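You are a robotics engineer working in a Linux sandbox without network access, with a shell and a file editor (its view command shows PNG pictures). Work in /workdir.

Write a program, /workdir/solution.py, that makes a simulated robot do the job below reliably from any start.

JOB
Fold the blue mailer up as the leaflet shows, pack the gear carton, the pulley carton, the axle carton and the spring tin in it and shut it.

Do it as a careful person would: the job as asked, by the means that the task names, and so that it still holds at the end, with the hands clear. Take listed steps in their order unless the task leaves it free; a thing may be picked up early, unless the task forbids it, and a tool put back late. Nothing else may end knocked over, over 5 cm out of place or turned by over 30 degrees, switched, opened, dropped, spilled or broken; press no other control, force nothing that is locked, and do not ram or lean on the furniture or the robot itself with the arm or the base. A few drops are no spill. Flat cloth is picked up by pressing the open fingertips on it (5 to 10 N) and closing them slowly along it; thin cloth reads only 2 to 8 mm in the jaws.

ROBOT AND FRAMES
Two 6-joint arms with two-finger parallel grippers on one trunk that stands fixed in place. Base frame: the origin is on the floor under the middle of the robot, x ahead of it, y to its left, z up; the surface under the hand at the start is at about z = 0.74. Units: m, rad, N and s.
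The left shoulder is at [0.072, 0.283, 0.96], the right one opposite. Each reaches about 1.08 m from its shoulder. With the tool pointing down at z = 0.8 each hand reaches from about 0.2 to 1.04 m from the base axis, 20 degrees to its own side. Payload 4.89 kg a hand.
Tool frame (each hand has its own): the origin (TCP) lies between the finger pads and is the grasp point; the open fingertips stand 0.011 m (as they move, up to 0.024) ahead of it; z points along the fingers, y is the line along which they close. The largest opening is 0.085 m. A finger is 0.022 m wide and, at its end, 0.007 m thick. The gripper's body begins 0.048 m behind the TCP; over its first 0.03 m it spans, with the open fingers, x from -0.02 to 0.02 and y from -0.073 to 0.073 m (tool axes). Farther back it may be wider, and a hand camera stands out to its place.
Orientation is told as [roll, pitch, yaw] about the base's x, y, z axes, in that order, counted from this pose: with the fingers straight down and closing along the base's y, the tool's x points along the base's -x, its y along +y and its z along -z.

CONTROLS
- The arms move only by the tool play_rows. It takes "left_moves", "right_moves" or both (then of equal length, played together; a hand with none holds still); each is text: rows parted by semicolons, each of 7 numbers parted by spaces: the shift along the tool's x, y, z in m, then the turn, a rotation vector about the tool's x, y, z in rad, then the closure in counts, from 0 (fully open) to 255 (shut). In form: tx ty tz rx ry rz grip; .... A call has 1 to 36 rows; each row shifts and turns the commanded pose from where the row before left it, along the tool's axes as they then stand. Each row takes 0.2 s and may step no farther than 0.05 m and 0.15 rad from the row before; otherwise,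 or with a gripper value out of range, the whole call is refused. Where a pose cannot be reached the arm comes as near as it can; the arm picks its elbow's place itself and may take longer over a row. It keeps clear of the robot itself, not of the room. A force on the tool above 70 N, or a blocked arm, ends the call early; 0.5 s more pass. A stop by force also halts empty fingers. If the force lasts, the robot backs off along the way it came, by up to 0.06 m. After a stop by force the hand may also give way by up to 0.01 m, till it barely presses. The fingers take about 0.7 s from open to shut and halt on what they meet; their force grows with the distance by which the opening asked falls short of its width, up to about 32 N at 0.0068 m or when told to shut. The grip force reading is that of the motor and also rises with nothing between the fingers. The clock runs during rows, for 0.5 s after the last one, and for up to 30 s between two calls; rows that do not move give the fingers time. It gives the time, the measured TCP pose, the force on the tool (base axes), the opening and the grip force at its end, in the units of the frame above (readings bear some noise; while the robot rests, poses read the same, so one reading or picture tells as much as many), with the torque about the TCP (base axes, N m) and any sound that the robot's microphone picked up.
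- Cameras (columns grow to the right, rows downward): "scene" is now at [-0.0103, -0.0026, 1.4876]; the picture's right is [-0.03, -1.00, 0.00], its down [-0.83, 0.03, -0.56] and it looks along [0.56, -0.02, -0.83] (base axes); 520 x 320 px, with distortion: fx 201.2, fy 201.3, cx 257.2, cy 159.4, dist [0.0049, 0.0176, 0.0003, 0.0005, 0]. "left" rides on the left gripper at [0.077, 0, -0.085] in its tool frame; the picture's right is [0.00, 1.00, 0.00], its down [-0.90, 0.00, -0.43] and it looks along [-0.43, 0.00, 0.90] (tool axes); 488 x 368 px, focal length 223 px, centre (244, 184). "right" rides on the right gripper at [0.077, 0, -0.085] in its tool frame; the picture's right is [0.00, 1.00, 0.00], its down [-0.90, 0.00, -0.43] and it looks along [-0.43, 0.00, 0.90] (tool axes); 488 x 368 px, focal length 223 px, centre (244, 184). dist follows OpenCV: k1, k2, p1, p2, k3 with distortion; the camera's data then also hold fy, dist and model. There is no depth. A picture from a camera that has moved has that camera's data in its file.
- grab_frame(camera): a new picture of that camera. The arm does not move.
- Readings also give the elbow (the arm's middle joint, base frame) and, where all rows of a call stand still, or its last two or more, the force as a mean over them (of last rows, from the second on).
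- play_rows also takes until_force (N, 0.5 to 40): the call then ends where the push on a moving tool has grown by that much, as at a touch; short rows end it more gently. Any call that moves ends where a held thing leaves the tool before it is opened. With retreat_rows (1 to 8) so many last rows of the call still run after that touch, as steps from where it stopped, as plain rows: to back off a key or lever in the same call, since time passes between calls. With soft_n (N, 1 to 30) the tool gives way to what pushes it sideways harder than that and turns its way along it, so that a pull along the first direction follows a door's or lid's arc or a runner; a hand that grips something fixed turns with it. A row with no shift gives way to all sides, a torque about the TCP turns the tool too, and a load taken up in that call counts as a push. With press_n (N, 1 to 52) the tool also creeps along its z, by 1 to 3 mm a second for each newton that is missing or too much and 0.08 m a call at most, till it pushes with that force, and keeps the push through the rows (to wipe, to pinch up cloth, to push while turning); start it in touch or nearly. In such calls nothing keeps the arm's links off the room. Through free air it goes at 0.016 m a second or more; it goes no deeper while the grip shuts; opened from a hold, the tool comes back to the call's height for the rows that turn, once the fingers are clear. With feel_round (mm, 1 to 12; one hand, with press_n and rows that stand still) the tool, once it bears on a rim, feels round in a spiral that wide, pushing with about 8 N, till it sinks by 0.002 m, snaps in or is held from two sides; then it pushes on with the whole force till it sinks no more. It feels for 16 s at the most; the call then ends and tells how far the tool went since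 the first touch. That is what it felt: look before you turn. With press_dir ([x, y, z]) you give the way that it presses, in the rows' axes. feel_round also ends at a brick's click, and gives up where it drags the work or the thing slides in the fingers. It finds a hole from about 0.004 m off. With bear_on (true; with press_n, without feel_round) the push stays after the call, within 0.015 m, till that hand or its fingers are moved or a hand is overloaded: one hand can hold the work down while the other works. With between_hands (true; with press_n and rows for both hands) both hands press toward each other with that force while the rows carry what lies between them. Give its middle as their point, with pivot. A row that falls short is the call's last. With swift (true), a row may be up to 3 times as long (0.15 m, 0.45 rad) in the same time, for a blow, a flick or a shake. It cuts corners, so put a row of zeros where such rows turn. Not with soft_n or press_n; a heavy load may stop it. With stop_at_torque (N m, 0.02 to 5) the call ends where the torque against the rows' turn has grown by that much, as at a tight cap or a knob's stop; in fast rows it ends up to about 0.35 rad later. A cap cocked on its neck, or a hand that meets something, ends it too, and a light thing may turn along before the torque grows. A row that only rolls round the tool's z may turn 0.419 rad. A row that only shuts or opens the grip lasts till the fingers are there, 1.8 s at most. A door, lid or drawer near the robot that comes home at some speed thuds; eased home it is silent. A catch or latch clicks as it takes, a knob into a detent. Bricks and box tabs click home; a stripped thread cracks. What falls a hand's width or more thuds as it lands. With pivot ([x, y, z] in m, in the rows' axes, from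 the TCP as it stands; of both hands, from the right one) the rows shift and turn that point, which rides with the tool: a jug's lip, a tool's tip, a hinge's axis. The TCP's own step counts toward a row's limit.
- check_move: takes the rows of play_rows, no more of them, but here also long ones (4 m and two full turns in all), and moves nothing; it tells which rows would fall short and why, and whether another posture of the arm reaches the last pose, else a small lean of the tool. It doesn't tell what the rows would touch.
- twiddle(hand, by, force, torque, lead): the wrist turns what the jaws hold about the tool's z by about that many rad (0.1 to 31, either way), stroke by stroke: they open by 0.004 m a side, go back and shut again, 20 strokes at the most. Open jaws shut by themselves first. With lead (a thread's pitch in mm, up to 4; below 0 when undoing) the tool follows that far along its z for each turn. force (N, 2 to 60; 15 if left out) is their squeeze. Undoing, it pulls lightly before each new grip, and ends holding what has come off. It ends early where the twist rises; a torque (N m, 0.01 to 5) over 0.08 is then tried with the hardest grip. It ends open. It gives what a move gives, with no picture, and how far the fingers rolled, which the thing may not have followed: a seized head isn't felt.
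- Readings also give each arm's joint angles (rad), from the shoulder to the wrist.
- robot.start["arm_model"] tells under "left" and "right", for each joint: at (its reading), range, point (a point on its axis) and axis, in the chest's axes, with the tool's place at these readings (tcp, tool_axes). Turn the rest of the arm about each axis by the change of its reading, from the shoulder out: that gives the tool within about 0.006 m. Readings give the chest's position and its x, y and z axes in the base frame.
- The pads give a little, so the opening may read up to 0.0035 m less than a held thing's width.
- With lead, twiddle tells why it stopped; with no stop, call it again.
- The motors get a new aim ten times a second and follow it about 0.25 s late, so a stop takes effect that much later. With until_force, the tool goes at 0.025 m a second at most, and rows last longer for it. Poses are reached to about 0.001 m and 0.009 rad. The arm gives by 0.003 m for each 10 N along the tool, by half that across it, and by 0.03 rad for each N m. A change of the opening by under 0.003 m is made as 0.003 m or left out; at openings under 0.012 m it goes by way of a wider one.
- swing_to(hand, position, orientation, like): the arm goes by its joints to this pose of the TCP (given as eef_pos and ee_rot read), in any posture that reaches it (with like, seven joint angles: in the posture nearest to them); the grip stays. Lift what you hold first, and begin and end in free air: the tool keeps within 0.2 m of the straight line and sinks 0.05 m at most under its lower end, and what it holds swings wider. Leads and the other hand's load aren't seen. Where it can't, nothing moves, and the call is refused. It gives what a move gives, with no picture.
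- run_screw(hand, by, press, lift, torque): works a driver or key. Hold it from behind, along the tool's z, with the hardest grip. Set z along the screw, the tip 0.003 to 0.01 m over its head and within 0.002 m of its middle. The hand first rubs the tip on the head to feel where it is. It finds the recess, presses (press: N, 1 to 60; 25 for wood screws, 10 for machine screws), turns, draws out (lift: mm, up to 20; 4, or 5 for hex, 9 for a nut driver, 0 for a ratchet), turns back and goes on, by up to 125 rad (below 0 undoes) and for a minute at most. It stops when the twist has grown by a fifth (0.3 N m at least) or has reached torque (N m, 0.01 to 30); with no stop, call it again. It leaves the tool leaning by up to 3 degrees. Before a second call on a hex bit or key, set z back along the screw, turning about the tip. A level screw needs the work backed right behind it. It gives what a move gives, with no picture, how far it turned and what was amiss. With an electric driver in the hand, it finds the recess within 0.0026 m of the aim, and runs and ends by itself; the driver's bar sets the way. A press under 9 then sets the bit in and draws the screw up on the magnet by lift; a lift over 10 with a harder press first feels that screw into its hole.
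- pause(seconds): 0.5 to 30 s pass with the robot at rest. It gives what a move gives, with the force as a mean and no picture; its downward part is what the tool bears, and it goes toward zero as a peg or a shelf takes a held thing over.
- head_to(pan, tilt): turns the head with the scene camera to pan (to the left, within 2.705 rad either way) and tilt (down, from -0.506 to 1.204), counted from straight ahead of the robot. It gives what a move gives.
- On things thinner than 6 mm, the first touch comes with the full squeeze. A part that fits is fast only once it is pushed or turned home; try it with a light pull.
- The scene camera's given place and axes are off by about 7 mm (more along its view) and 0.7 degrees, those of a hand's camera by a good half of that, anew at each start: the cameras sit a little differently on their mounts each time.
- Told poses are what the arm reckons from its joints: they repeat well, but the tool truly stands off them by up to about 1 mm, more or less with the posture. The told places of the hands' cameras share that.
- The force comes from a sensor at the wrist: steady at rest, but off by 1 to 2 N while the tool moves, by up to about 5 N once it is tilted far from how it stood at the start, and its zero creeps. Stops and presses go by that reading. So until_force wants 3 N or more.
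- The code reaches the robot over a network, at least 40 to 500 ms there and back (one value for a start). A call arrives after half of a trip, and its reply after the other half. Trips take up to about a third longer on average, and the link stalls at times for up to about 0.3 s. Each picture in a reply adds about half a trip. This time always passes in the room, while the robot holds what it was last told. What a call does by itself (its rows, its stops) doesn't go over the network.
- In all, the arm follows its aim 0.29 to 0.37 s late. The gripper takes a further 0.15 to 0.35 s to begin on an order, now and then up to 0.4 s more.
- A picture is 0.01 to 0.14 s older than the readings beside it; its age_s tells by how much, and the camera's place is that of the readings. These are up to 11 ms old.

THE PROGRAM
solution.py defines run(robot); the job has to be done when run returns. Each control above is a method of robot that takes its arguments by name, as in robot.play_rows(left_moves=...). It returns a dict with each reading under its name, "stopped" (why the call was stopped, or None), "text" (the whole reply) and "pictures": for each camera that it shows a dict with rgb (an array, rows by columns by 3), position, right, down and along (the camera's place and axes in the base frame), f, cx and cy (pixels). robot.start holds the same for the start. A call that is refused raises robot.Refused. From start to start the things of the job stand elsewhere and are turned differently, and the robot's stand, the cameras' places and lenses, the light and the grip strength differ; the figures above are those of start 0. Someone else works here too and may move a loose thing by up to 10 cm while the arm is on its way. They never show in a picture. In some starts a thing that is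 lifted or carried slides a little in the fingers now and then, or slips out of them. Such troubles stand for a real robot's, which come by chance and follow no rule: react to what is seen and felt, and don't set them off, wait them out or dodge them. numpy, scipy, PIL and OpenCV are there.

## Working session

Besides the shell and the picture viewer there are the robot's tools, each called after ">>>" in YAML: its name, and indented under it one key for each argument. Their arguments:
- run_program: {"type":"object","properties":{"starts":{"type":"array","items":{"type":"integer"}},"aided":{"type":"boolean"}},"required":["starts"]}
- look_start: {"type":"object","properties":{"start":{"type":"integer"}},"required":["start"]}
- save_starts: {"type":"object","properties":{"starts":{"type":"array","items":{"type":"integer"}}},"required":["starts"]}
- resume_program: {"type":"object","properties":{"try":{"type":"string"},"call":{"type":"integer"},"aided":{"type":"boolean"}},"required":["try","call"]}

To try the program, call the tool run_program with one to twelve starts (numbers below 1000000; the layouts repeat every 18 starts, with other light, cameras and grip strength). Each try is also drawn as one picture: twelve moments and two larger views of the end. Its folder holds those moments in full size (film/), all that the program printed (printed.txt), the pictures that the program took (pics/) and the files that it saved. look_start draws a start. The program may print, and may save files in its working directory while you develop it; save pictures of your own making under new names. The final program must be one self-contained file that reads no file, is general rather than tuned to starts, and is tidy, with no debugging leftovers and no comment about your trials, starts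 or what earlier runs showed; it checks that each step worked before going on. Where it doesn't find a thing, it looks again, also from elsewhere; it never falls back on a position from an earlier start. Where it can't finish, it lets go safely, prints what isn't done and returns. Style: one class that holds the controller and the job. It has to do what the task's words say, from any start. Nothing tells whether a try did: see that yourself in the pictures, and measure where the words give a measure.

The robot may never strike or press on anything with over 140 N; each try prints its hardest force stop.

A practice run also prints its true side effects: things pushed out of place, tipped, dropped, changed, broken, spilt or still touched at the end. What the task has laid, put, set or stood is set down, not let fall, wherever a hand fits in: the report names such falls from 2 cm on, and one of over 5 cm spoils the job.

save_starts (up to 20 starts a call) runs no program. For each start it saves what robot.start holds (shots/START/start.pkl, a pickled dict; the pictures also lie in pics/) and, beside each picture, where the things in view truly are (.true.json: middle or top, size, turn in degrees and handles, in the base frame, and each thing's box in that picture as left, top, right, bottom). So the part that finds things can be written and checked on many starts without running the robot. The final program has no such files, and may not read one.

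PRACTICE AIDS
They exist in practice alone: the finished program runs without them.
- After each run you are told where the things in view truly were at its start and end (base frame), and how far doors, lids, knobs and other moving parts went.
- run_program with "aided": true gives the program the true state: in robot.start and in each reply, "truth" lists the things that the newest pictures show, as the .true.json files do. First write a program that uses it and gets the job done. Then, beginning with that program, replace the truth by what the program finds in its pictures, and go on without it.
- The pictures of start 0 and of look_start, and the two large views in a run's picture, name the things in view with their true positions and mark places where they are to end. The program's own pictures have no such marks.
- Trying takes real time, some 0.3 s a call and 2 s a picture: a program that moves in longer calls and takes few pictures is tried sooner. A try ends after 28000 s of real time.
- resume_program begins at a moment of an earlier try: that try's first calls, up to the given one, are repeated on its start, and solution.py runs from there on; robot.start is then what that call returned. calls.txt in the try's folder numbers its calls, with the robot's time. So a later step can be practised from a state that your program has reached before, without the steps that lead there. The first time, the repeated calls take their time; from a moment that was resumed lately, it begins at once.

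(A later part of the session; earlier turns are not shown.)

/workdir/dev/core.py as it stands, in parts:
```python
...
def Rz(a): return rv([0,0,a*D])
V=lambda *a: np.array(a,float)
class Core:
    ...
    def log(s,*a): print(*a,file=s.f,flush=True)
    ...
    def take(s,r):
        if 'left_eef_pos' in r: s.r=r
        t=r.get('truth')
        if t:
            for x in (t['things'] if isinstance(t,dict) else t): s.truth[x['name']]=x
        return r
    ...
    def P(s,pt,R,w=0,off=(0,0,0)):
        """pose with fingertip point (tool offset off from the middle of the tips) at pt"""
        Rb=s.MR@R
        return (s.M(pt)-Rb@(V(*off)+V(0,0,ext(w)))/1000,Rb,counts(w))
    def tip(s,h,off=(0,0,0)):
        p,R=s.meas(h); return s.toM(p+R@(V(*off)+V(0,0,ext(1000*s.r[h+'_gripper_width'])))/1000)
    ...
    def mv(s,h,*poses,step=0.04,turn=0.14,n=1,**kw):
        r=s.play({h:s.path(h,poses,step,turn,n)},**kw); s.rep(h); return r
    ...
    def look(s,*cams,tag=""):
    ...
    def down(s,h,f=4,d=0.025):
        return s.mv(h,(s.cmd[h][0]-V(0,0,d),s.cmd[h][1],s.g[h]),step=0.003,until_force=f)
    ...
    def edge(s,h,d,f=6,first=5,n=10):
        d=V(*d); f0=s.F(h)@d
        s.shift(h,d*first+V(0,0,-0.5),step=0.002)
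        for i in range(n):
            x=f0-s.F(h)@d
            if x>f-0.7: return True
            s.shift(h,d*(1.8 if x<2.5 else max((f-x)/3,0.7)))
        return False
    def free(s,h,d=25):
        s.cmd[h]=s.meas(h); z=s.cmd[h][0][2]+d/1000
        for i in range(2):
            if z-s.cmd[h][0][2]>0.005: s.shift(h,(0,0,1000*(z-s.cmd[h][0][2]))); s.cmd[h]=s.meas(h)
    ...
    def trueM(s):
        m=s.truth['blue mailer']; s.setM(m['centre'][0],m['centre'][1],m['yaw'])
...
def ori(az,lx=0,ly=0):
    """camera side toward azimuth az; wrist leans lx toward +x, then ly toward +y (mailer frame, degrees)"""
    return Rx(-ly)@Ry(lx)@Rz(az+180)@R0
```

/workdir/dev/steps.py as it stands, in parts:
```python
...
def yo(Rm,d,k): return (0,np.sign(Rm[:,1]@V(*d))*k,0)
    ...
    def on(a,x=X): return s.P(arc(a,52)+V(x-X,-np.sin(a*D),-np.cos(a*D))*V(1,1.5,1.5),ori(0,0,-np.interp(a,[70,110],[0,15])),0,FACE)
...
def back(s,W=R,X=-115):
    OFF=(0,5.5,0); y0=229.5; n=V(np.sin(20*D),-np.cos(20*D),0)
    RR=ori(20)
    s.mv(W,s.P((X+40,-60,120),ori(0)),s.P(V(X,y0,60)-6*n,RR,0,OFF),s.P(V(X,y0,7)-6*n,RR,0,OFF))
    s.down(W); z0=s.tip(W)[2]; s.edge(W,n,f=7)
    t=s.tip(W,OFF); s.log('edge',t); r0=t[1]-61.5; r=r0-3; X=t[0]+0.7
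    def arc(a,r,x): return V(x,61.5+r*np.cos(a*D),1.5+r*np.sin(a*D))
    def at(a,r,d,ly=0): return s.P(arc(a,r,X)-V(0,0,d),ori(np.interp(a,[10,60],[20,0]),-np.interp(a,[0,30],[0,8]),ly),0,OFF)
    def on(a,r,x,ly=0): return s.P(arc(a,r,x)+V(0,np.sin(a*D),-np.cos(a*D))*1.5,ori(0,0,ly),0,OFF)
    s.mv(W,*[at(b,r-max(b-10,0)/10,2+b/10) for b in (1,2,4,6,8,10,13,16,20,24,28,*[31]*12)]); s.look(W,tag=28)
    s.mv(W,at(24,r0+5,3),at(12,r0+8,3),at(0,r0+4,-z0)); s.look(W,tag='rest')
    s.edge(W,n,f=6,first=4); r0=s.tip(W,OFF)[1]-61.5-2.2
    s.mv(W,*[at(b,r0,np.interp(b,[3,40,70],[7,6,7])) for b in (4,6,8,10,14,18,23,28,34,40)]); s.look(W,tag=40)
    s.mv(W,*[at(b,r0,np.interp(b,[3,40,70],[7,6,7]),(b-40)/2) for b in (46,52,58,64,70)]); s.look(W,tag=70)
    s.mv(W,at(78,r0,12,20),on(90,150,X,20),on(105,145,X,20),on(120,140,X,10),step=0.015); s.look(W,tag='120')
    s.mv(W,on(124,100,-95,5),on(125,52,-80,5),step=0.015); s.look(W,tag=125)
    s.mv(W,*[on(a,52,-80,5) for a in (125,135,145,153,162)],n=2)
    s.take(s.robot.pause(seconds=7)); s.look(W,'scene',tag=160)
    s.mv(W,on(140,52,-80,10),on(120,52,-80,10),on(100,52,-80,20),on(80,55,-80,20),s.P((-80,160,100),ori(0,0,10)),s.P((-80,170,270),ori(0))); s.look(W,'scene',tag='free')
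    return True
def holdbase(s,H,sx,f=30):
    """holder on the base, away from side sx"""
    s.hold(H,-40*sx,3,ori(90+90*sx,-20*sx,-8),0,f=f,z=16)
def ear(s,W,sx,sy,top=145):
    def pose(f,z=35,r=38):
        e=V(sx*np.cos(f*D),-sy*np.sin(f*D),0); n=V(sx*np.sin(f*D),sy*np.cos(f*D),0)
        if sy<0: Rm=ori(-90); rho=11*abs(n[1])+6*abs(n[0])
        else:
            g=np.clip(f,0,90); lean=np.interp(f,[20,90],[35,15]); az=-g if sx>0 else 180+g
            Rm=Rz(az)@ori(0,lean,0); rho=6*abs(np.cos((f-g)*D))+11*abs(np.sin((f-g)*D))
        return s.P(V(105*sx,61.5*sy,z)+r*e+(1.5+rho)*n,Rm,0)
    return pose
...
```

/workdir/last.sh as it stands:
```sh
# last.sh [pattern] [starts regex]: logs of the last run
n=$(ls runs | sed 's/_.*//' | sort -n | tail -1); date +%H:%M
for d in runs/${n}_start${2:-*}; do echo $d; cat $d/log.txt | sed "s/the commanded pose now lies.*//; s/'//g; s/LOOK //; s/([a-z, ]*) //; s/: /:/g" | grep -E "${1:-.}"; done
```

```bash
cd /workdir; sh last.sh | tail -n +10
```

```text
#7 r -118.0 209.0 81.7 e -0.6 1.6 1.2 F -1.0 6.1 0.7 w0 o 0 -1 45
#8 28 {llw:2.6, lfe:-22.0, l:25.8, bw:12.9, fw:90.0} @0 -1 2 y-52 t0
#9 r -120.3 239.2 1.2 e -2.2 -0.3 -0.3 F -0.2 0.7 1.1 w0 o -0 -1 45
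#10 rest {lfe:-22.0, l:3.8, fw:90.0} @0 -1 3 y-52 t0
#11 r -118.2 235.5 -0.1 e -1.6 -0.3 -1.1 F 0.3 1.3 0.6 w0 o -0 -1 45
#12 r -118.2 235.0 -0.1 e -2.2 0.8 -1.1 F -0.1 6.0 0.8 w0 o -0 -1 45
#13 r -118.2 234.8 0.0 e -2.3 1.2 -1.0 F -1.7 7.6 0.6 w0 o -0 -1 45
#14 r -118.8 193.8 100.2 e -1.8 -0.4 -1.8 F -0.1 3.9 -0.1 w0 o -0 -1 45
#15 40 {llw:3.0, lfe:-22.0, l:30.1, bw:19.9, fw:90.0} @0 -1 2 y-52 t0
#16 r -117.3 123.8 148.2 e -1.2 0.1 -0.8 F -2.0 2.2 -0.3 w0 o 0 -1 45
#17 70 {llw:4.3, lfe:-22.0, l:33.8, fw:90.0, bw:47.4} @0 -1 2 y-52 t0
#18 r -116.9 -2.9 122.2 e -0.7 -1.1 -0.4 F -1.8 0.8 2.5 w0 o -0 -0 45
#19 120 {llw:3.8, lfe:-22.0, l:61.1, bw:81.1, fw:90.0} @0 -1 1 y-52 t0
#20 r -83.0 42.1 50.5 e -2.9 3.4 6.0 F -6.9 6.8 15.5 w0 o 0 -2 45
#21 125 {lfe:-22.0, l:132.8, bw:42.2, tfF:-10.4, fw:108.4} @0 -1 1 y-52 t0
#22 r -81.3 20.3 29.3 e -1.2 2.1 10.8 F -3.0 -2.4 27.4 w0 o 1 -1 44
#24 160 {llw:-9.6, l:139.5, lfe:-21.7, bw:68.3, tfF:-63.0, fw:76.3, rlw:-9.6} @1 -2 1 y-52 t0
#25 r -80.7 169.4 268.9 e -0.7 -0.5 -1.1 F -0.5 0.4 -0.2 w0 o 1 -1 44
#27 free {lfe:-21.7, tfF:-34.4, fw:76.6, bw:31.5, l:86.6} @1 -2 2 y-52 t0
#28 r 229.5 -79.6 197.9 e -0.4 0.4 -2.1 F -0.5 0.2 -0.1 w0 o -0 -1 45
#29 l -177.8 0.5 108.6 e 0.3 0.0 -18.3 F 0.6 -0.2 0.4 w75 o -0 0 -1
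#30 l -177.9 1.0 127.6 e -0.1 0.5 0.7 F -0.3 -0.8 0.6 w75 o -1 0 0
#31 mid {lfe:-21.7, tfF:-34.4, l:86.5, rfe:-21.7, fw:76.6} @-1 1 2 y-52 t0
#32 l -40.0 1.7 16.3 e -0.1 -1.1 0.3 F 0.7 0.1 0.5 w0 o -1 0 -0
#33* l -38.9 1.9 6.2 e 1.0 -1.0 0.0 F 0.5 -0.4 2.0 w0 o -1 0 -0
#34 l -38.8 1.8 5.8 e 1.0 -1.3 -0.5 F -6.3 -1.4 29.4 w0 o -1 0 -0
#35 held {fw:76.6, bw:31.5, lfe:-21.7, l:86.5, tfF:-34.4} @1 -1 1 y-52 t0
#36 r 117.8 -98.7 33.1 e -1.4 0.3 -1.9 F -0.4 0.2 0.0 w0 o -6 -1 29
#37 ear0 {rfe:-21.7, fw:76.6, bw:31.5, lfe:-21.7, l:86.5} @1 -1 1 y-52 t0
#38 r 143.7 -55.4 32.9 e -1.1 -0.7 -2.1 F 0.2 -2.0 0.1 w0 o -6 -2 29
#39 30 {rfe:30.3, fw:90.0, bw:31.5, lfe:-21.7, l:86.5} @1 -1 1 y-52 t0
#40 r 111.0 -23.1 33.2 e -1.5 0.4 -1.8 F 1.6 0.1 0.7 w0 o -5 -1 29
#41 90 {rfe:104.6, fw:90.0, bw:31.5, lfe:-21.7, l:86.5} @1 -1 1 y-52 t0
#42 r 79.3 -29.4 33.7 e -0.8 0.1 -1.3 F 1.1 0.4 -0.2 w0 o -6 -1 29
#43 148 {rfe:144.5, fw:84.5, bw:31.5, lfe:-21.7, l:86.5} @1 -1 1 y-52 t0
#43 r 79.1 -29.6 33.2 e -1.0 -0.1 -1.8 F 0.8 0.4 -0.3 w0 o -5 -1 29
#44 r 133.3 -34.7 88.2 e -1.2 -0.1 -1.8 F 0.0 0.4 -0.3 w0 o -5 -1 29
#45 free {fw:82.6, rfe:84.9, bw:31.5, lfe:-21.7, l:86.5} @1 -1 1 y-52 t0
#46 r 131.2 93.8 33.5 e 2.4 -0.0 -1.6 F 8.2 0.1 -1.0 w0 o -8 -0 30
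#47 ear0 {rlw:6.3, fw:82.6, bw:35.4, lfe:-21.7, l:81.6} @-0 1 1 y-51 t0
#48 r 140.2 48.7 33.3 e -1.4 -0.4 -1.7 F -0.3 0.1 0.9 w0 o -7 1 29
#49 30 {fw:82.6, rfe:84.9, bw:36.5, lfe:-21.7, l:80.7} @-0 1 1 y-51 t0
#50 r 111.2 24.1 33.3 e -1.2 0.4 -1.8 F 0.5 -0.2 0.4 w0 o -7 1 29
#51 90 {rfe:84.9, fw:82.6, bw:36.5, lfe:-21.7, l:80.7} @-0 1 1 y-51 t0
#52 r 78.2 29.4 33.3 e -1.9 -0.2 -1.8 F 0.3 0.3 0.1 w0 o -6 1 29
#53 148 {rfe:84.9, fw:82.6, bw:36.5, l:80.7, lfe:-21.7} @-0 1 1 y-51 t0
#53 r 78.6 29.4 33.3 e -1.5 -0.2 -1.8 F 0.3 0.4 0.1 w0 o -6 0 29
#54 r 129.6 31.8 108.5 e -0.9 -0.6 -1.6 F 0.9 -0.3 -0.2 w0 o -6 1 29
#55 free {fw:82.6, bw:36.5, lfe:-21.7, rfe:84.9, l:80.7} @-0 1 1 y-51 t0
#56 l -39.3 2.2 91.4 e -0.2 -0.4 -14.2 F 0.3 -0.4 -0.2 w0 o 0 0 0
#57 l -38.6 2.9 105.7 e 0.7 0.7 0.1 F 0.1 -0.2 0.0 w0 o 0 -0 -0
#59  {tfF:-34.4, l:80.7, rfe:84.9, fw:82.6, bw:36.5} @-0 1 1 y-51 t0
```

```bash
cd /workdir
python3 - <<'E'
s=open('dev/steps.py').read()
a=s.index("    s.mv(W,at(78,r0,12,20)"); b=s.index("    s.mv(W,*[on(a,52,-80,5)")
s=s[:a]+'''    s.mv(W,at(78,r0,12,20),on(90,150,X,20),on(105,145,X,20),*[on(115,142,X,15)]*8,step=0.015); s.look(W,tag='115')
    s.mv(W,on(100,146,X,20),on(80,150,X,20),on(60,155,X,20)); s.look(W,tag='rest')
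    s.mv(W,s.P((-85,165,100),ori(0,0,20),0,OFF),s.P((-80,150,32),ori(0,0,20),0,OFF),on(42,52,-80,25),step=0.02); s.look(W,tag='in')
    s.mv(W,*[on(a,52,-80,np.interp(a,[60,115],[25,10])) for a in (50,60,70,80,90,100,115)],n=2); s.look(W,tag=115)
'''+s[b:]
s=s.replace("""s.mv(W,on(140,52,-80,10),on(120,52,-80,10),on(100,52,-80,20),on(80,55,-80,20),s.P((-80,160,100),ori(0,0,10)),s.P((-80,170,270),ori(0)))""",
"""s.mv(W,on(140,52,-80,10),on(120,52,-80,15),on(100,52,-80,25),on(80,55,-80,25),s.P((-80,150,70),ori(0,0,15)),s.P((-80,160,270),ori(0)))""")
s=s[:s.index('def ear(')]+'''def ear(s,W,sx,sy):
    def pose(f,z=None,r=None):
        if z is None: z=np.interp(f,[30,90],[25,16])
        if r is None: r=np.interp(f,[30,90],[40,46])
        e=V(sx*np.cos(f*D),-sy*np.sin(f*D),0); n=V(sx*np.sin(f*D),sy*np.cos(f*D),0)
        if sy<0: Rm=ori(-90,sx*np.interp(f,[0,60,100,150],[0,12,12,0]),np.interp(f,[90,140],[0,14])); rho=11*abs(n[1])+6*abs(n[0])
        else:
            g=np.clip(f,0,90); lean=np.interp(f,[20,90],[35,17]); az=-g if sx>0 else 180+g
            Rm=Rz(az)@ori(0,lean,0); rho=6*abs(np.cos((f-g)*D))+11*abs(np.sin((f-g)*D))
        return s.P(V(105*sx,61.5*sy,z)+r*e+(1.5+rho)*n,Rm,0)
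    return pose
def ears(s,W,sx,top=153):
    for sy in (-1,1):
        p=ear(s,W,sx,sy)
        if sy<0: s.mv(W,p(-50,110),p(-50))
        else: s.mv(W,p(20,90,90),p(-10,60,85),p(-35,30,70),p(-45))
        s.look(W,tag='ear0')
        for a,b in ((-20,90),(100,top)):
            s.mv(W,*[p(f) for f in np.linspace(a,b,8)],step=0.01); s.look(W,tag=b)
        s.take(s.robot.pause(seconds=6))
        s.mv(W,p(130),p(110),p(90),p(75),p(65,30,55),p(60,100,55)); s.look(W,tag='free')
def side(s,W,sx):
    RR=ori(-90); OFF=yo(RR,(-sx,0,0),5.5); n=V(-sx,0,0)
    def at(a,r,d,lean=0): return s.P((sx*(108+r*np.cos(a*D)),0,1.5+r*np.sin(a*D)-d),ori(-90,sx*lean),0,OFF)
    s.mv(W,s.P((sx*243.5,0,100),RR,0,OFF),s.P((sx*243.5,0,7),RR,0,OFF))
    s.down(W); z0=s.tip(W)[2]; s.edge(W,n,f=6)
    t=s.tip(W,OFF); s.log('edge',t); r0=sx*t[0]-108
    s.mv(W,*[at(b,r0-np.interp(b,[0,15],[2,5]),2+b/15) for b in (1,2,4,6,8,10,13,16,20)]); s.look(W,tag=20)
    s.mv(W,*[at(b,r0-5,2+b/15) for b in (24,28,*[31]*10)]); s.look(W,tag=31)
    s.mv(W,at(26,r0+5,3),at(12,r0+8,3),at(0,r0+4,0.5-z0)); s.look(W,tag='rest')
    s.edge(W,n,f=4.5,first=4); r0=sx*s.tip(W,OFF)[0]-108
    s.mv(W,*[at(b,r0-np.interp(b,[3,20],[2,4]),6) for b in (4,6,9,12,16,20,25,30,35,40)]); s.look(W,tag=40)
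    s.mv(W,*[at(b,r0-4,6,(b-40)*0.8) for b in (46,52,58,64)]); s.look(W,tag=64)
    s.mv(W,at(74,r0-6,10,20),at(85,110,0,20),*[at(95,106,0,20)]*8,step=0.015); s.look(W,tag=95)
    s.mv(W,at(80,112,0,20),at(60,118,0,20),at(42,125,0,20),at(30,108,0,25),at(33,88,0,25),step=0.02); s.look(W,tag='in')
    s.mv(W,*[at(b,88,0,25) for b in (40,50,60,70,80,88)],step=0.01); s.look(W,tag='up')
    def two(x,z,lean,w):
        Rm=ori(-90,sx*lean); return s.P((sx*x,0,z),Rm,w,yo(Rm,(sx,0,0),w/2))
    for q in ((120,76,30,28),(116,66,30,45),(109.5,55,30,58),(109.5,48,15,54),(109.5,36,0,46),(109.5,26,0,30),(109.5,26,0,17)):
        s.mv(W,two(*q),n=4); s.look(W,tag=q)
    s.mv(W,s.P((sx*104.5,0,26),RR,0),n=6); s.look(W,tag='pinch')
    s.mv(W,s.P((sx*104.5,0,26),RR,30),n=4); s.mv(W,s.P((sx*104.5,0,110),RR,30)); s.look(W,tag='free')
'''
open('dev/steps.py','w').write(s)
E
cat > dev/e4.py <<'E'
def run(robot):
    s=Core(robot); s.look(R); s.trueM()
    back(s); s.trueM()
    s.mv(R,s.P((230,160,270),ori(0)),s.P((230,-80,200),ori(-90)))
    s.free(L,120); a=s.look(R,tag='mid'); s.trueM()
    if s.truth['blue mailer back wall']['now']<70: return
    holdbase(s,L,1); s.look(R,tag='held'); ears(s,R,1); s.trueM(); side(s,R,1); s.free(L,100); s.look(R,'scene')
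E
cat dev/core.py dev/steps.py dev/e4.py > solution.py; python3 -m py_compile solution.py
```

```text
(no output)
```

>>> resume_program:
  try: "020_start10"
  call: 23
  aided: true

```text
start 10: the program ran to its end; ended at 110 s after 35 calls; force stops 1, the hardest at 78 N; side effects: none; picture: runs/023_start10/film.png
truly, at the start (base frame, m): blue mailer middle [0.585, -0.127, 0.741], turned -53.0 degrees; gear carton middle [0.314, -0.01, 0.749], turned 73.0 degrees; blue mailer inside top [0.589, -0.124, 0.743], turned -53.0 degrees; pulley carton middle [0.357, 0.105, 0.749], turned -82.0 degrees; axle carton middle [0.559, 0.129, 0.748], turned -146.0 degrees; spring tin middle [0.44, 0.225, 0.749], turned -146.0 degrees; blue mailer front wall middle [0.512, -0.183, 0.741], turned to 0.0 degrees (shut 90.0, open 0.0); blue mailer right front ear middle [0.593, -0.288, 0.741], turned to -0.0 degrees (shut 90.0, open 0.0); blue mailer left front ear middle [0.432, -0.077, 0.741], turned to -0.0 degrees (shut 90.0, open 0.0); blue mailer right outer wall middle [0.671, -0.238, 0.741], turned to 0.0 degrees (shut 90.0, open 0.0); blue mailer left outer wall middle [0.5, -0.016, 0.741], turned to 0.0 degrees (shut 90.0, open 0.0); blue mailer back wall middle [0.659, -0.07, 0.741], turned to -0.0 degrees (shut 90.0, open 0.0); blue mailer left lid wing middle [0.66, 0.081, 0.741], turned to 0.0 degrees (shut 90.0, open 0.0); blue mailer right wall top middle [0.692, -0.266, 0.741], turned to 0.0 degrees (shut 90.0, open 0.0); blue mailer left wall top middle [0.479, 0.012, 0.741], turned to 0.0 degrees (shut 90.0, open 0.0); blue mailer left back ear middle [0.578, 0.034, 0.741], turned to 0.0 degrees (shut 90.0, open 0.0)
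truly, at the end (base frame, m): blue mailer middle [0.424, -0.153, 0.742], turned -94.0 degrees; gear carton middle [0.314, -0.01, 0.749], turned 73.0 degrees; blue mailer inside top [0.428, -0.154, 0.743], turned -94.0 degrees; pulley carton middle [0.356, 0.113, 0.749], turned -75.0 degrees; axle carton middle [0.559, 0.129, 0.748], turned -146.0 degrees; blue mailer left wall top middle [0.436, 0.021, 0.742], turned to -0.1 degrees (shut 90.0, open 0.0); blue mailer left inner wall middle [0.438, 0.055, 0.742], turned to 0.1 degrees (shut 90.0, open 0.0); blue mailer left outer wall middle [0.434, -0.014, 0.742], turned to 0.0 degrees (shut 90.0, open 0.0); blue mailer left back ear middle [0.524, -0.027, 0.746], turned to 1.0 degrees (shut 90.0, open 0.0); blue mailer left lid wing middle [0.589, -0.044, 0.801], turned to 7.2 degrees (shut 90.0, open 0.0); blue mailer left front ear middle [0.361, -0.019, 0.772], turned to -22.9 degrees (shut 90.0, open 0.0); blue mailer right front ear middle [0.344, -0.279, 0.772], turned to -21.9 degrees (shut 90.0, open 0.0); blue mailer back wall middle [0.517, -0.16, 0.746], turned to 7.7 degrees (shut 90.0, open 0.0); blue mailer front wall middle [0.363, -0.149, 0.773], turned to 89.8 degrees (shut 90.0, open 0.0); blue mailer lid middle [0.583, -0.164, 0.798], turned to 46.2 degrees (shut 90.0, open 0.0); blue mailer right inner wall middle [0.41, -0.362, 0.739], turned to -0.1 degrees (shut 90.0, open 0.0)
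truly, parts that move: blue mailer front wall turns from 90 (shut) to 0 (open) degrees: 0 at the start, 0 to 101.7 on the way, 89.8 at the end; blue mailer right front ear turns from 90 (shut) to 0 (open) degrees: -0 at the start, -21.9 to -0 on the way, -21.9 at the end; blue mailer left front ear turns from 90 (shut) to 0 (open) degrees: -0 at the start, -29.1 to -0 on the way, -22.9 at the end; blue mailer right outer wall turns from 90 (shut) to 0 (open) degrees: 0 at the start, 0 to 0 on the way, 0 at the end; blue mailer left outer wall turns from 90 (shut) to 0 (open) degrees: 0 at the start, -1.5 to 13 on the way, 0 at the end; blue mailer back wall turns from 90 (shut) to 0 (open) degrees: -0 at the start, -1.5 to 77 on the way, 7.7 at the end; blue mailer left lid wing turns from 90 (shut) to 0 (open) degrees: 0 at the start, -0.5 to 17.3 on the way, 7.2 at the end; blue mailer right wall top turns from 90 (shut) to 0 (open) degrees: 0 at the start, 0 to 0 on the way, -0 at the end
```

```bash
cd /workdir; sh last.sh | tail -n +19 | sed 's/ e [-0-9. ]* F/ F/; s/ o [-0-9 ]*$//; s/l[fb]e:-2[0-9.]*,* *//g'
```

```text
#16 r -117.3 123.8 148.2 F -2.0 2.2 -0.3 w0
#17 70 {llw:4.3, l:33.8, fw:90.0, bw:47.4} @0 -1 2 y-52 t0
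#18 r -116.8 7.3 129.0 F -0.8 1.0 1.8 w0
#19 115 {llw:3.8, l:59.8, bw:77.0, fw:90.0} @0 -1 2 y-52 t0
#20 r -116.8 145.2 132.6 F -1.5 0.2 -0.2 w0
#21 rest {l:32.2, bw:41.8, fw:90.0} @0 -1 2 y-52 t0
#22 r -78.4 109.1 37.0 F 2.6 7.1 9.0 w0
#23 in {llw:8.9, low:13.0, lbe:13.0, l:52.0, fw:101.7} @-60 -121 26 y-84 t13
#24 r -82.6 53.0 62.8 F -9.4 14.7 30.4 w0
#25 115 {llw:17.3, l:79.6, fw:89.9} @-72 -139 2 y-90 t0
   ! stopped in row 7 (right hand):the force on the tool passed its limit at 78 N (the readings are from after the stop); the commanded pose is now the measured one
#26* r -84.9 39.9 65.3 F 0.8 0.8 3.0 w0
#28 160 {llw:14.1, l:85.7, fw:89.8} @-79 -148 2 y-94 t0
#29 r -78.4 156.8 270.4 F -0.1 -0.1 -0.1 w0
#31 free {llw:7.3, bw:7.7, fw:89.8, l:46.2} @-79 -148 2 y-94 t0
#32 r 232.4 -80.8 192.9 F -0.1 -1.0 -0.1 w0
#33 l -169.4 42.6 101.8 F 0.3 -0.1 -0.1 w74
#34 mid {llw:7.2, rfe:-21.9, bw:7.7, fw:89.8, l:46.2} @0 0 2 y-94 t0
```

```bash
cd /workdir; sh last.sh | sed -n 20,28p; ls runs/023_start10/film runs/023_start10/pics | tr '\n' ' '; python3 - <<'E'
import cv2,numpy as np,glob
fs=sorted(glob.glob('runs/023_start10/film/*.png'))[5:9]
ims=[cv2.resize(cv2.imread(f),(640,400)) for f in fs]
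cv2.imwrite('tmp/a.png',np.vstack([np.hstack(ims[:2]),np.hstack(ims[2:])])); print(fs)
E
```

```text
#17 70 {llw:4.3, lfe:-22.0, l:33.8, fw:90.0, bw:47.4} @0 -1 2 y-52 t0
#18 r -116.8 7.3 129.0 e -0.7 -0.8 -0.5 F -0.8 1.0 1.8 w0 o -0 -1 45
#19 115 {llw:3.8, lfe:-22.0, l:59.8, bw:77.0, fw:90.0} @0 -1 2 y-52 t0
#20 r -116.8 145.2 132.6 e -0.7 -0.2 -0.5 F -1.5 0.2 -0.2 w0 o 0 -2 45
#21 rest {lfe:-21.9, l:32.2, bw:41.8, fw:90.0} @0 -1 2 y-52 t0
#22 r -78.4 109.1 37.0 e 1.6 3.0 4.1 F 2.6 7.1 9.0 w0 o 7 -1 18
#23 in {llw:8.9, low:13.0, lbe:13.0, lfe:-29.1, l:52.0, fw:101.7} @-60 -121 26 y-84 t13
#24 r -82.6 53.0 62.8 e -2.8 6.9 14.5 F -9.4 14.7 30.4 w0 o 3 -2 17
#25 115 {llw:17.3, lfe:-22.9, l:79.6, fw:89.9} @-72 -139 2 y-90 t0
runs/023_start10/film: 00_46s.png 01_52s.png 02_61s.png 03_66s.png 04_72s.png 05_80s.png 06_87s.png 07_97s.png 08_98s.png 09_102s.png 10_108s.png 11_110s.png  runs/023_start10/pics: 031_right.json 031_right.png 032_right.json 032_right.png 041_right.json 041_right.png 043_right.json 043_right.png 049_right.json 049_right.png 052_right.json 052_right.png 054_right.json 054_right.png 057_right.json 057_right.png 059_right.json 059_right.png 062_right.json 062_right.png 066_right.json 066_right.png 067_scene.json 067_scene.png 069_right.json 069_right.png 070_scene.json 070_scene.png 074_right.json 074_right.png ['runs/023_start10/film/05_80s.png', 'runs/023_start10/film/06_87s.png', 'runs/023_start10/film/07_97s.png', 'runs/023_start10/film/08_98s.png']
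```

View /workdir/tmp/a.png

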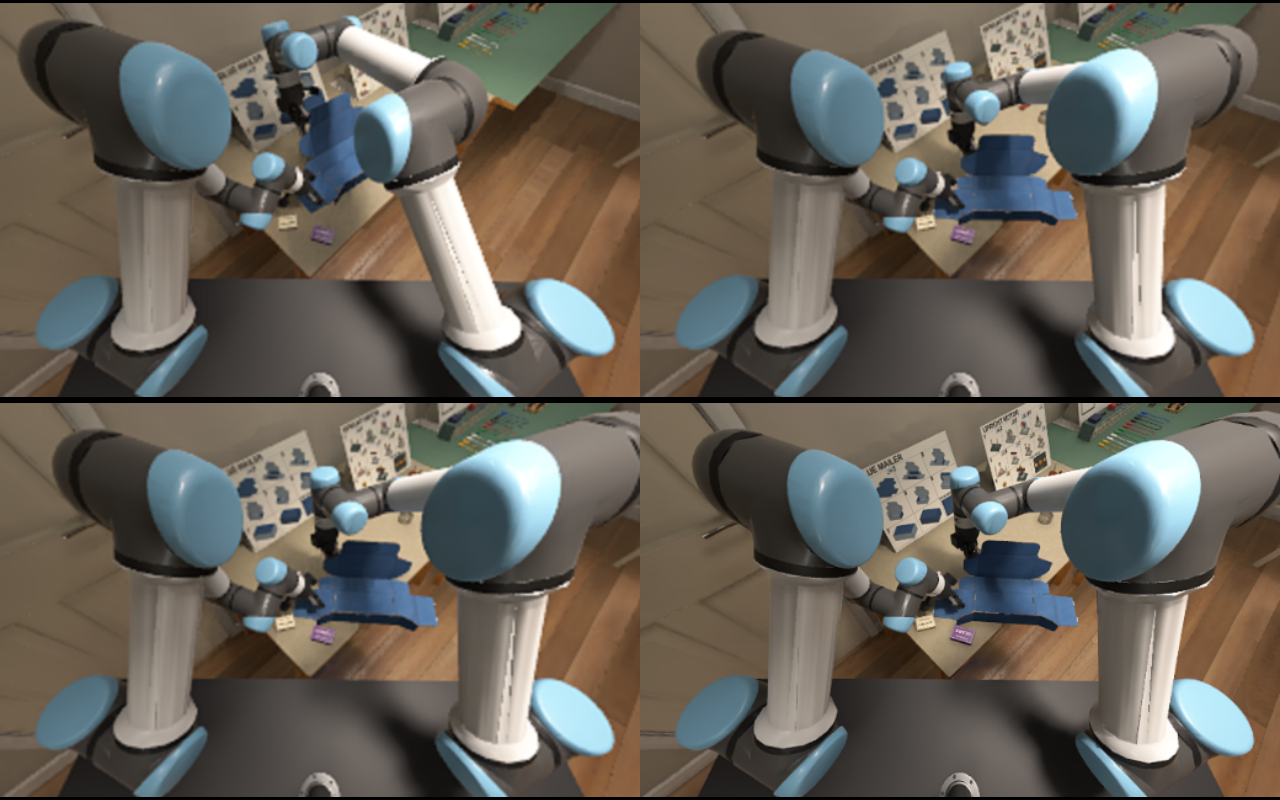

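```bash
cd /workdir; cat dev/core.py
```

```text
import time, json
import numpy as np, cv2
from scipy.spatial.transform import Rotation as Rot
np.set_printoptions(precision=4,suppress=True,linewidth=200)
R0=np.diag([-1.,1,-1]); D=np.pi/180
def rpy(R): return Rot.from_matrix(R@R0).as_euler('xyz')
def rv(v): return Rot.from_rotvec(v).as_matrix()
def lg(R): return Rot.from_matrix(R).as_rotvec()
def Rx(a): return rv([a*D,0,0])
def Ry(a): return rv([0,a*D,0])
def Rz(a): return rv([0,0,a*D])
V=lambda *a: np.array(a,float)
class Core:
    def __init__(s,robot):
        s.robot=robot; s.r=robot.start; s.cmd={}; s.g={}; s.f=open('log.txt','w'); s.truth={}; s.n=0; s.t0=time.time()
        for h in ('left','right'): s.cmd[h]=s.meas(h); s.g[h]=int(np.clip(round(255*(1-s.r[h+'_gripper_width']/0.0853)),0,255))
        s.take(robot.start)
    def log(s,*a): print(*a,file=s.f,flush=True)
    def meas(s,h): return V(*s.r[h+'_eef_pos']),Rot.from_euler('xyz',s.r[h+'_ee_rot']).as_matrix()@R0
    def take(s,r):
        if 'left_eef_pos' in r: s.r=r
        t=r.get('truth')
        if t:
            for x in (t['things'] if isinstance(t,dict) else t): s.truth[x['name']]=x
        return r
    def play(s,paths,**kw):
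        n=max(len(p) for p in paths.values())
        for i in range(0,n,36):
            a={}; start=dict(s.cmd)
            for h,P in paths.items():
                P=list(P)+[P[-1]]*(n-len(P)); p,R=s.cmd[h]; rows=[]
                for q,Q,g in P[i:i+36]:
                    rows.append(' '.join('%.6f'%x for x in np.r_[R.T@(q-p),lg(R.T@Q)])+' %d'%g); p,R=q,Q
                a[h+'_moves']=';'.join(rows); s.cmd[h]=(p,R); s.g[h]=g
            r=s.take(s.robot.play_rows(**a,**kw)); s.n+=1
            odd={k:v for k,v in r.items() if not k.startswith(('left_','right_','left joints','right joints','chest','head')) and k not in ('stopped','text','time','truth','pictures')}
            odd=[l for l in r['text'].split('\n') if not l.startswith(('left_still','right_still','time','left_e','left_w','left_m','left_g','left_j','right_e','right_w','right_m','right_g','right_j','chest','head','left joints','right joints'))]
            odd=[l for l in odd if 'changed by as much' not in l and 'stops so far' not in l]
            if odd: s.log('   !',*odd)
            if r['stopped'] or 'reach' in r['text']:
                import re
                m=re.search(r'row (\d+)',r['stopped'] or '')
                for h in paths:
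                    if m and 'lies on the row' in r['stopped']:
                        P=[start[h]]+list(paths[h])[i:]; k=min(int(m.group(1)),len(P)-1); (p,R,*_),(q,Q,*_)=P[k-1],P[k]
                        mp,mR=s.meas(h); d=q-p
                        u=np.clip((mp-p)@d/(d@d),-3,1) if d@d>1e-10 else 1
                        s.cmd[h]=(p+u*d,R@rv(lg(R.T@Q)*np.clip(u,0,1)))
                    else: s.cmd[h]=s.meas(h)
                break
        return r
    def line(s,a,b,step=0.04,turn=0.14,n=1):
        (p,R,g),(q,Q,k)=a,b; w=lg(R.T@Q)
        n=max(n,int(np.ceil(np.linalg.norm(q-p)/step)),int(np.ceil(np.linalg.norm(w)/turn)))
        return [(p+(q-p)*i/n,R@rv(w*i/n),k) for i in range(1,n+1)]
    def cur(s,h): return (*s.cmd[h],s.g[h])
    def go(s,h,p=None,R=None,g=None,step=0.04,n=1,**kw):
        c=s.cur(h)
        return s.play({h:s.line(c,(c[0] if p is None else p,c[1] if R is None else R,c[2] if g is None else g),step,n=n)},**kw)
    # mailer frame helpers (mm)
    def setM(s,x,y,yaw,z=0.74): s.Mp=V(x,y,z); s.MR=Rz(yaw)
    def M(s,p): return s.Mp+s.MR@V(*p)/1000
    def toM(s,p): return s.MR.T@(V(*p)-s.Mp)*1000
    def P(s,pt,R,w=0,off=(0,0,0)):
        """pose with fingertip point (tool offset off from the middle of the tips) at pt"""
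        Rb=s.MR@R
        return (s.M(pt)-Rb@(V(*off)+V(0,0,ext(w)))/1000,Rb,counts(w))
    def tip(s,h,off=(0,0,0)):
        p,R=s.meas(h); return s.toM(p+R@(V(*off)+V(0,0,ext(1000*s.r[h+'_gripper_width'])))/1000)
    def F(s,h): return s.MR.T@V(*s.r[h+'_wrist_force'])
    def path(s,h,poses,step=0.04,turn=0.14,n=1):
        out=[];c=s.cur(h)
        for q in poses: out+=s.line(c,q,step,turn,n); c=q
        return out
    def mv(s,h,*poses,step=0.04,turn=0.14,n=1,**kw):
        r=s.play({h:s.path(h,poses,step,turn,n)},**kw); s.rep(h); return r
    def mv2(s,L,R,step=0.04,turn=0.14,n=1,**kw):
        out={'left':[],'right':[]}; a,b=s.cur('left'),s.cur('right')
        for l,r in zip(L,R):
            k=max(len(s.line(a,l,step,turn,n)),len(s.line(b,r,step,turn,n)))
            out['left']+=s.line(a,l,step,turn,k); out['right']+=s.line(b,r,step,turn,k); a,b=l,r
        r=s.play(out,**kw); s.rep('left'); s.rep('right'); return r
    def rep(s,h):
        p,R=s.meas(h);q,Q=s.cmd[h]
        extra=[l for l in s.r['text'].split('\n') if not l.startswith(('time','left_','right_','chest','head','left joints','right joints','stopped'))]
        f=lambda v,k=1: ' '.join('%.*f'%(k,x) for x in v)
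        s.log('#%d%s'%(s.n,'*' if s.r['stopped'] else ''),h[0],f(s.tip(h)),'e',f(s.MR.T@(p-q)*1000),'F',f(s.F(h)),'w%.0f'%(1000*s.r[h+'_gripper_width']),'o',f(s.F('left' if h=='right' else 'right'),0))
    def look(s,*cams,tag=""):
        if not hasattr(s,"Mp"): s.setM(0,0,0)
        out={}
        for c in cams:
            r=s.take(s.robot.grab_frame(camera=c)); s.n+=1; s.pic=r['pictures'][c]
            for x in r.get('truth') or []:
                if x['name'].startswith('blue mailer ') and 'now' in x: out[''.join(w[0] for w in x['name'].split()[2:])+('F' if x['name'].endswith('tuck flap') else '')]=x['now']
        m=s.truth.get('blue mailer')
        s.log('LOOK #%d'%s.n,tag,cams,{k:v for k,v in out.items() if abs(v)>2.5},m and '@%.0f %.0f %.0f y%.0f t%.0f'%(*s.toM(m['centre']),m['yaw'],m['tilt']))
        return out
    def down(s,h,f=4,d=0.025):
        return s.mv(h,(s.cmd[h][0]-V(0,0,d),s.cmd[h][1],s.g[h]),step=0.003,until_force=f)
    def shift(s,h,d,**kw):
        return s.mv(h,(s.cmd[h][0]+s.MR@V(*d)/1000,s.cmd[h][1],s.g[h]),**kw)
    def bear(s,h,f=20):
        d=s.cmd[h][1].T@V(0,0,-1)
        r=s.mv(h,s.cur(h),n=4,press_n=f,press_dir=[float(x) for x in d],bear_on=True); s.cmd[h]=s.meas(h); return r
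    def press(s,h,poses,f,d,**kw):
        d=s.cmd[h][1].T@s.MR@V(*d); d/=np.linalg.norm(d)
        r=s.mv(h,*poses,press_n=f,press_dir=[float(x) for x in d],**kw); return r
    def edge(s,h,d,f=6,first=5,n=10):
        d=V(*d); f0=s.F(h)@d
        s.shift(h,d*first+V(0,0,-0.5),step=0.002)
        for i in range(n):
            x=f0-s.F(h)@d
            if x>f-0.7: return True
            s.shift(h,d*(1.8 if x<2.5 else max((f-x)/3,0.7)))
        return False
    def free(s,h,d=25):
        s.cmd[h]=s.meas(h); z=s.cmd[h][0][2]+d/1000
        for i in range(2):
            if z-s.cmd[h][0][2]>0.005: s.shift(h,(0,0,1000*(z-s.cmd[h][0][2]))); s.cmd[h]=s.meas(h)
    def hold(s,h,x,y,R,w=0,f=40,z=20):
        s.mv(h,s.P((x,y,max(z,s.tip(h)[2])),R,w),s.P((x,y,z),R,w)); s.down(h); s.bear(h,f)
    def trueM(s):
        m=s.truth['blue mailer']; s.setM(m['centre'][0],m['centre'][1],m['yaw'])
def ext(w): return np.interp(w,[0,18,31,45,58,72,85.3],[24.5,24.6,23.8,22.2,19.9,16,11.2])
def counts(w): return int(round(np.interp(w,[0,2.7,8,12.6,18,31.3,45.1,58.5,72.2,85.3],[255,245,230,215,200,160,120,80,40,0])))
def ori(az,lx=0,ly=0):
    """camera side toward azimuth az; wrist leans lx toward +x, then ly toward +y (mailer frame, degrees)"""
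    return Rx(-ly)@Ry(lx)@Rz(az+180)@R0
```

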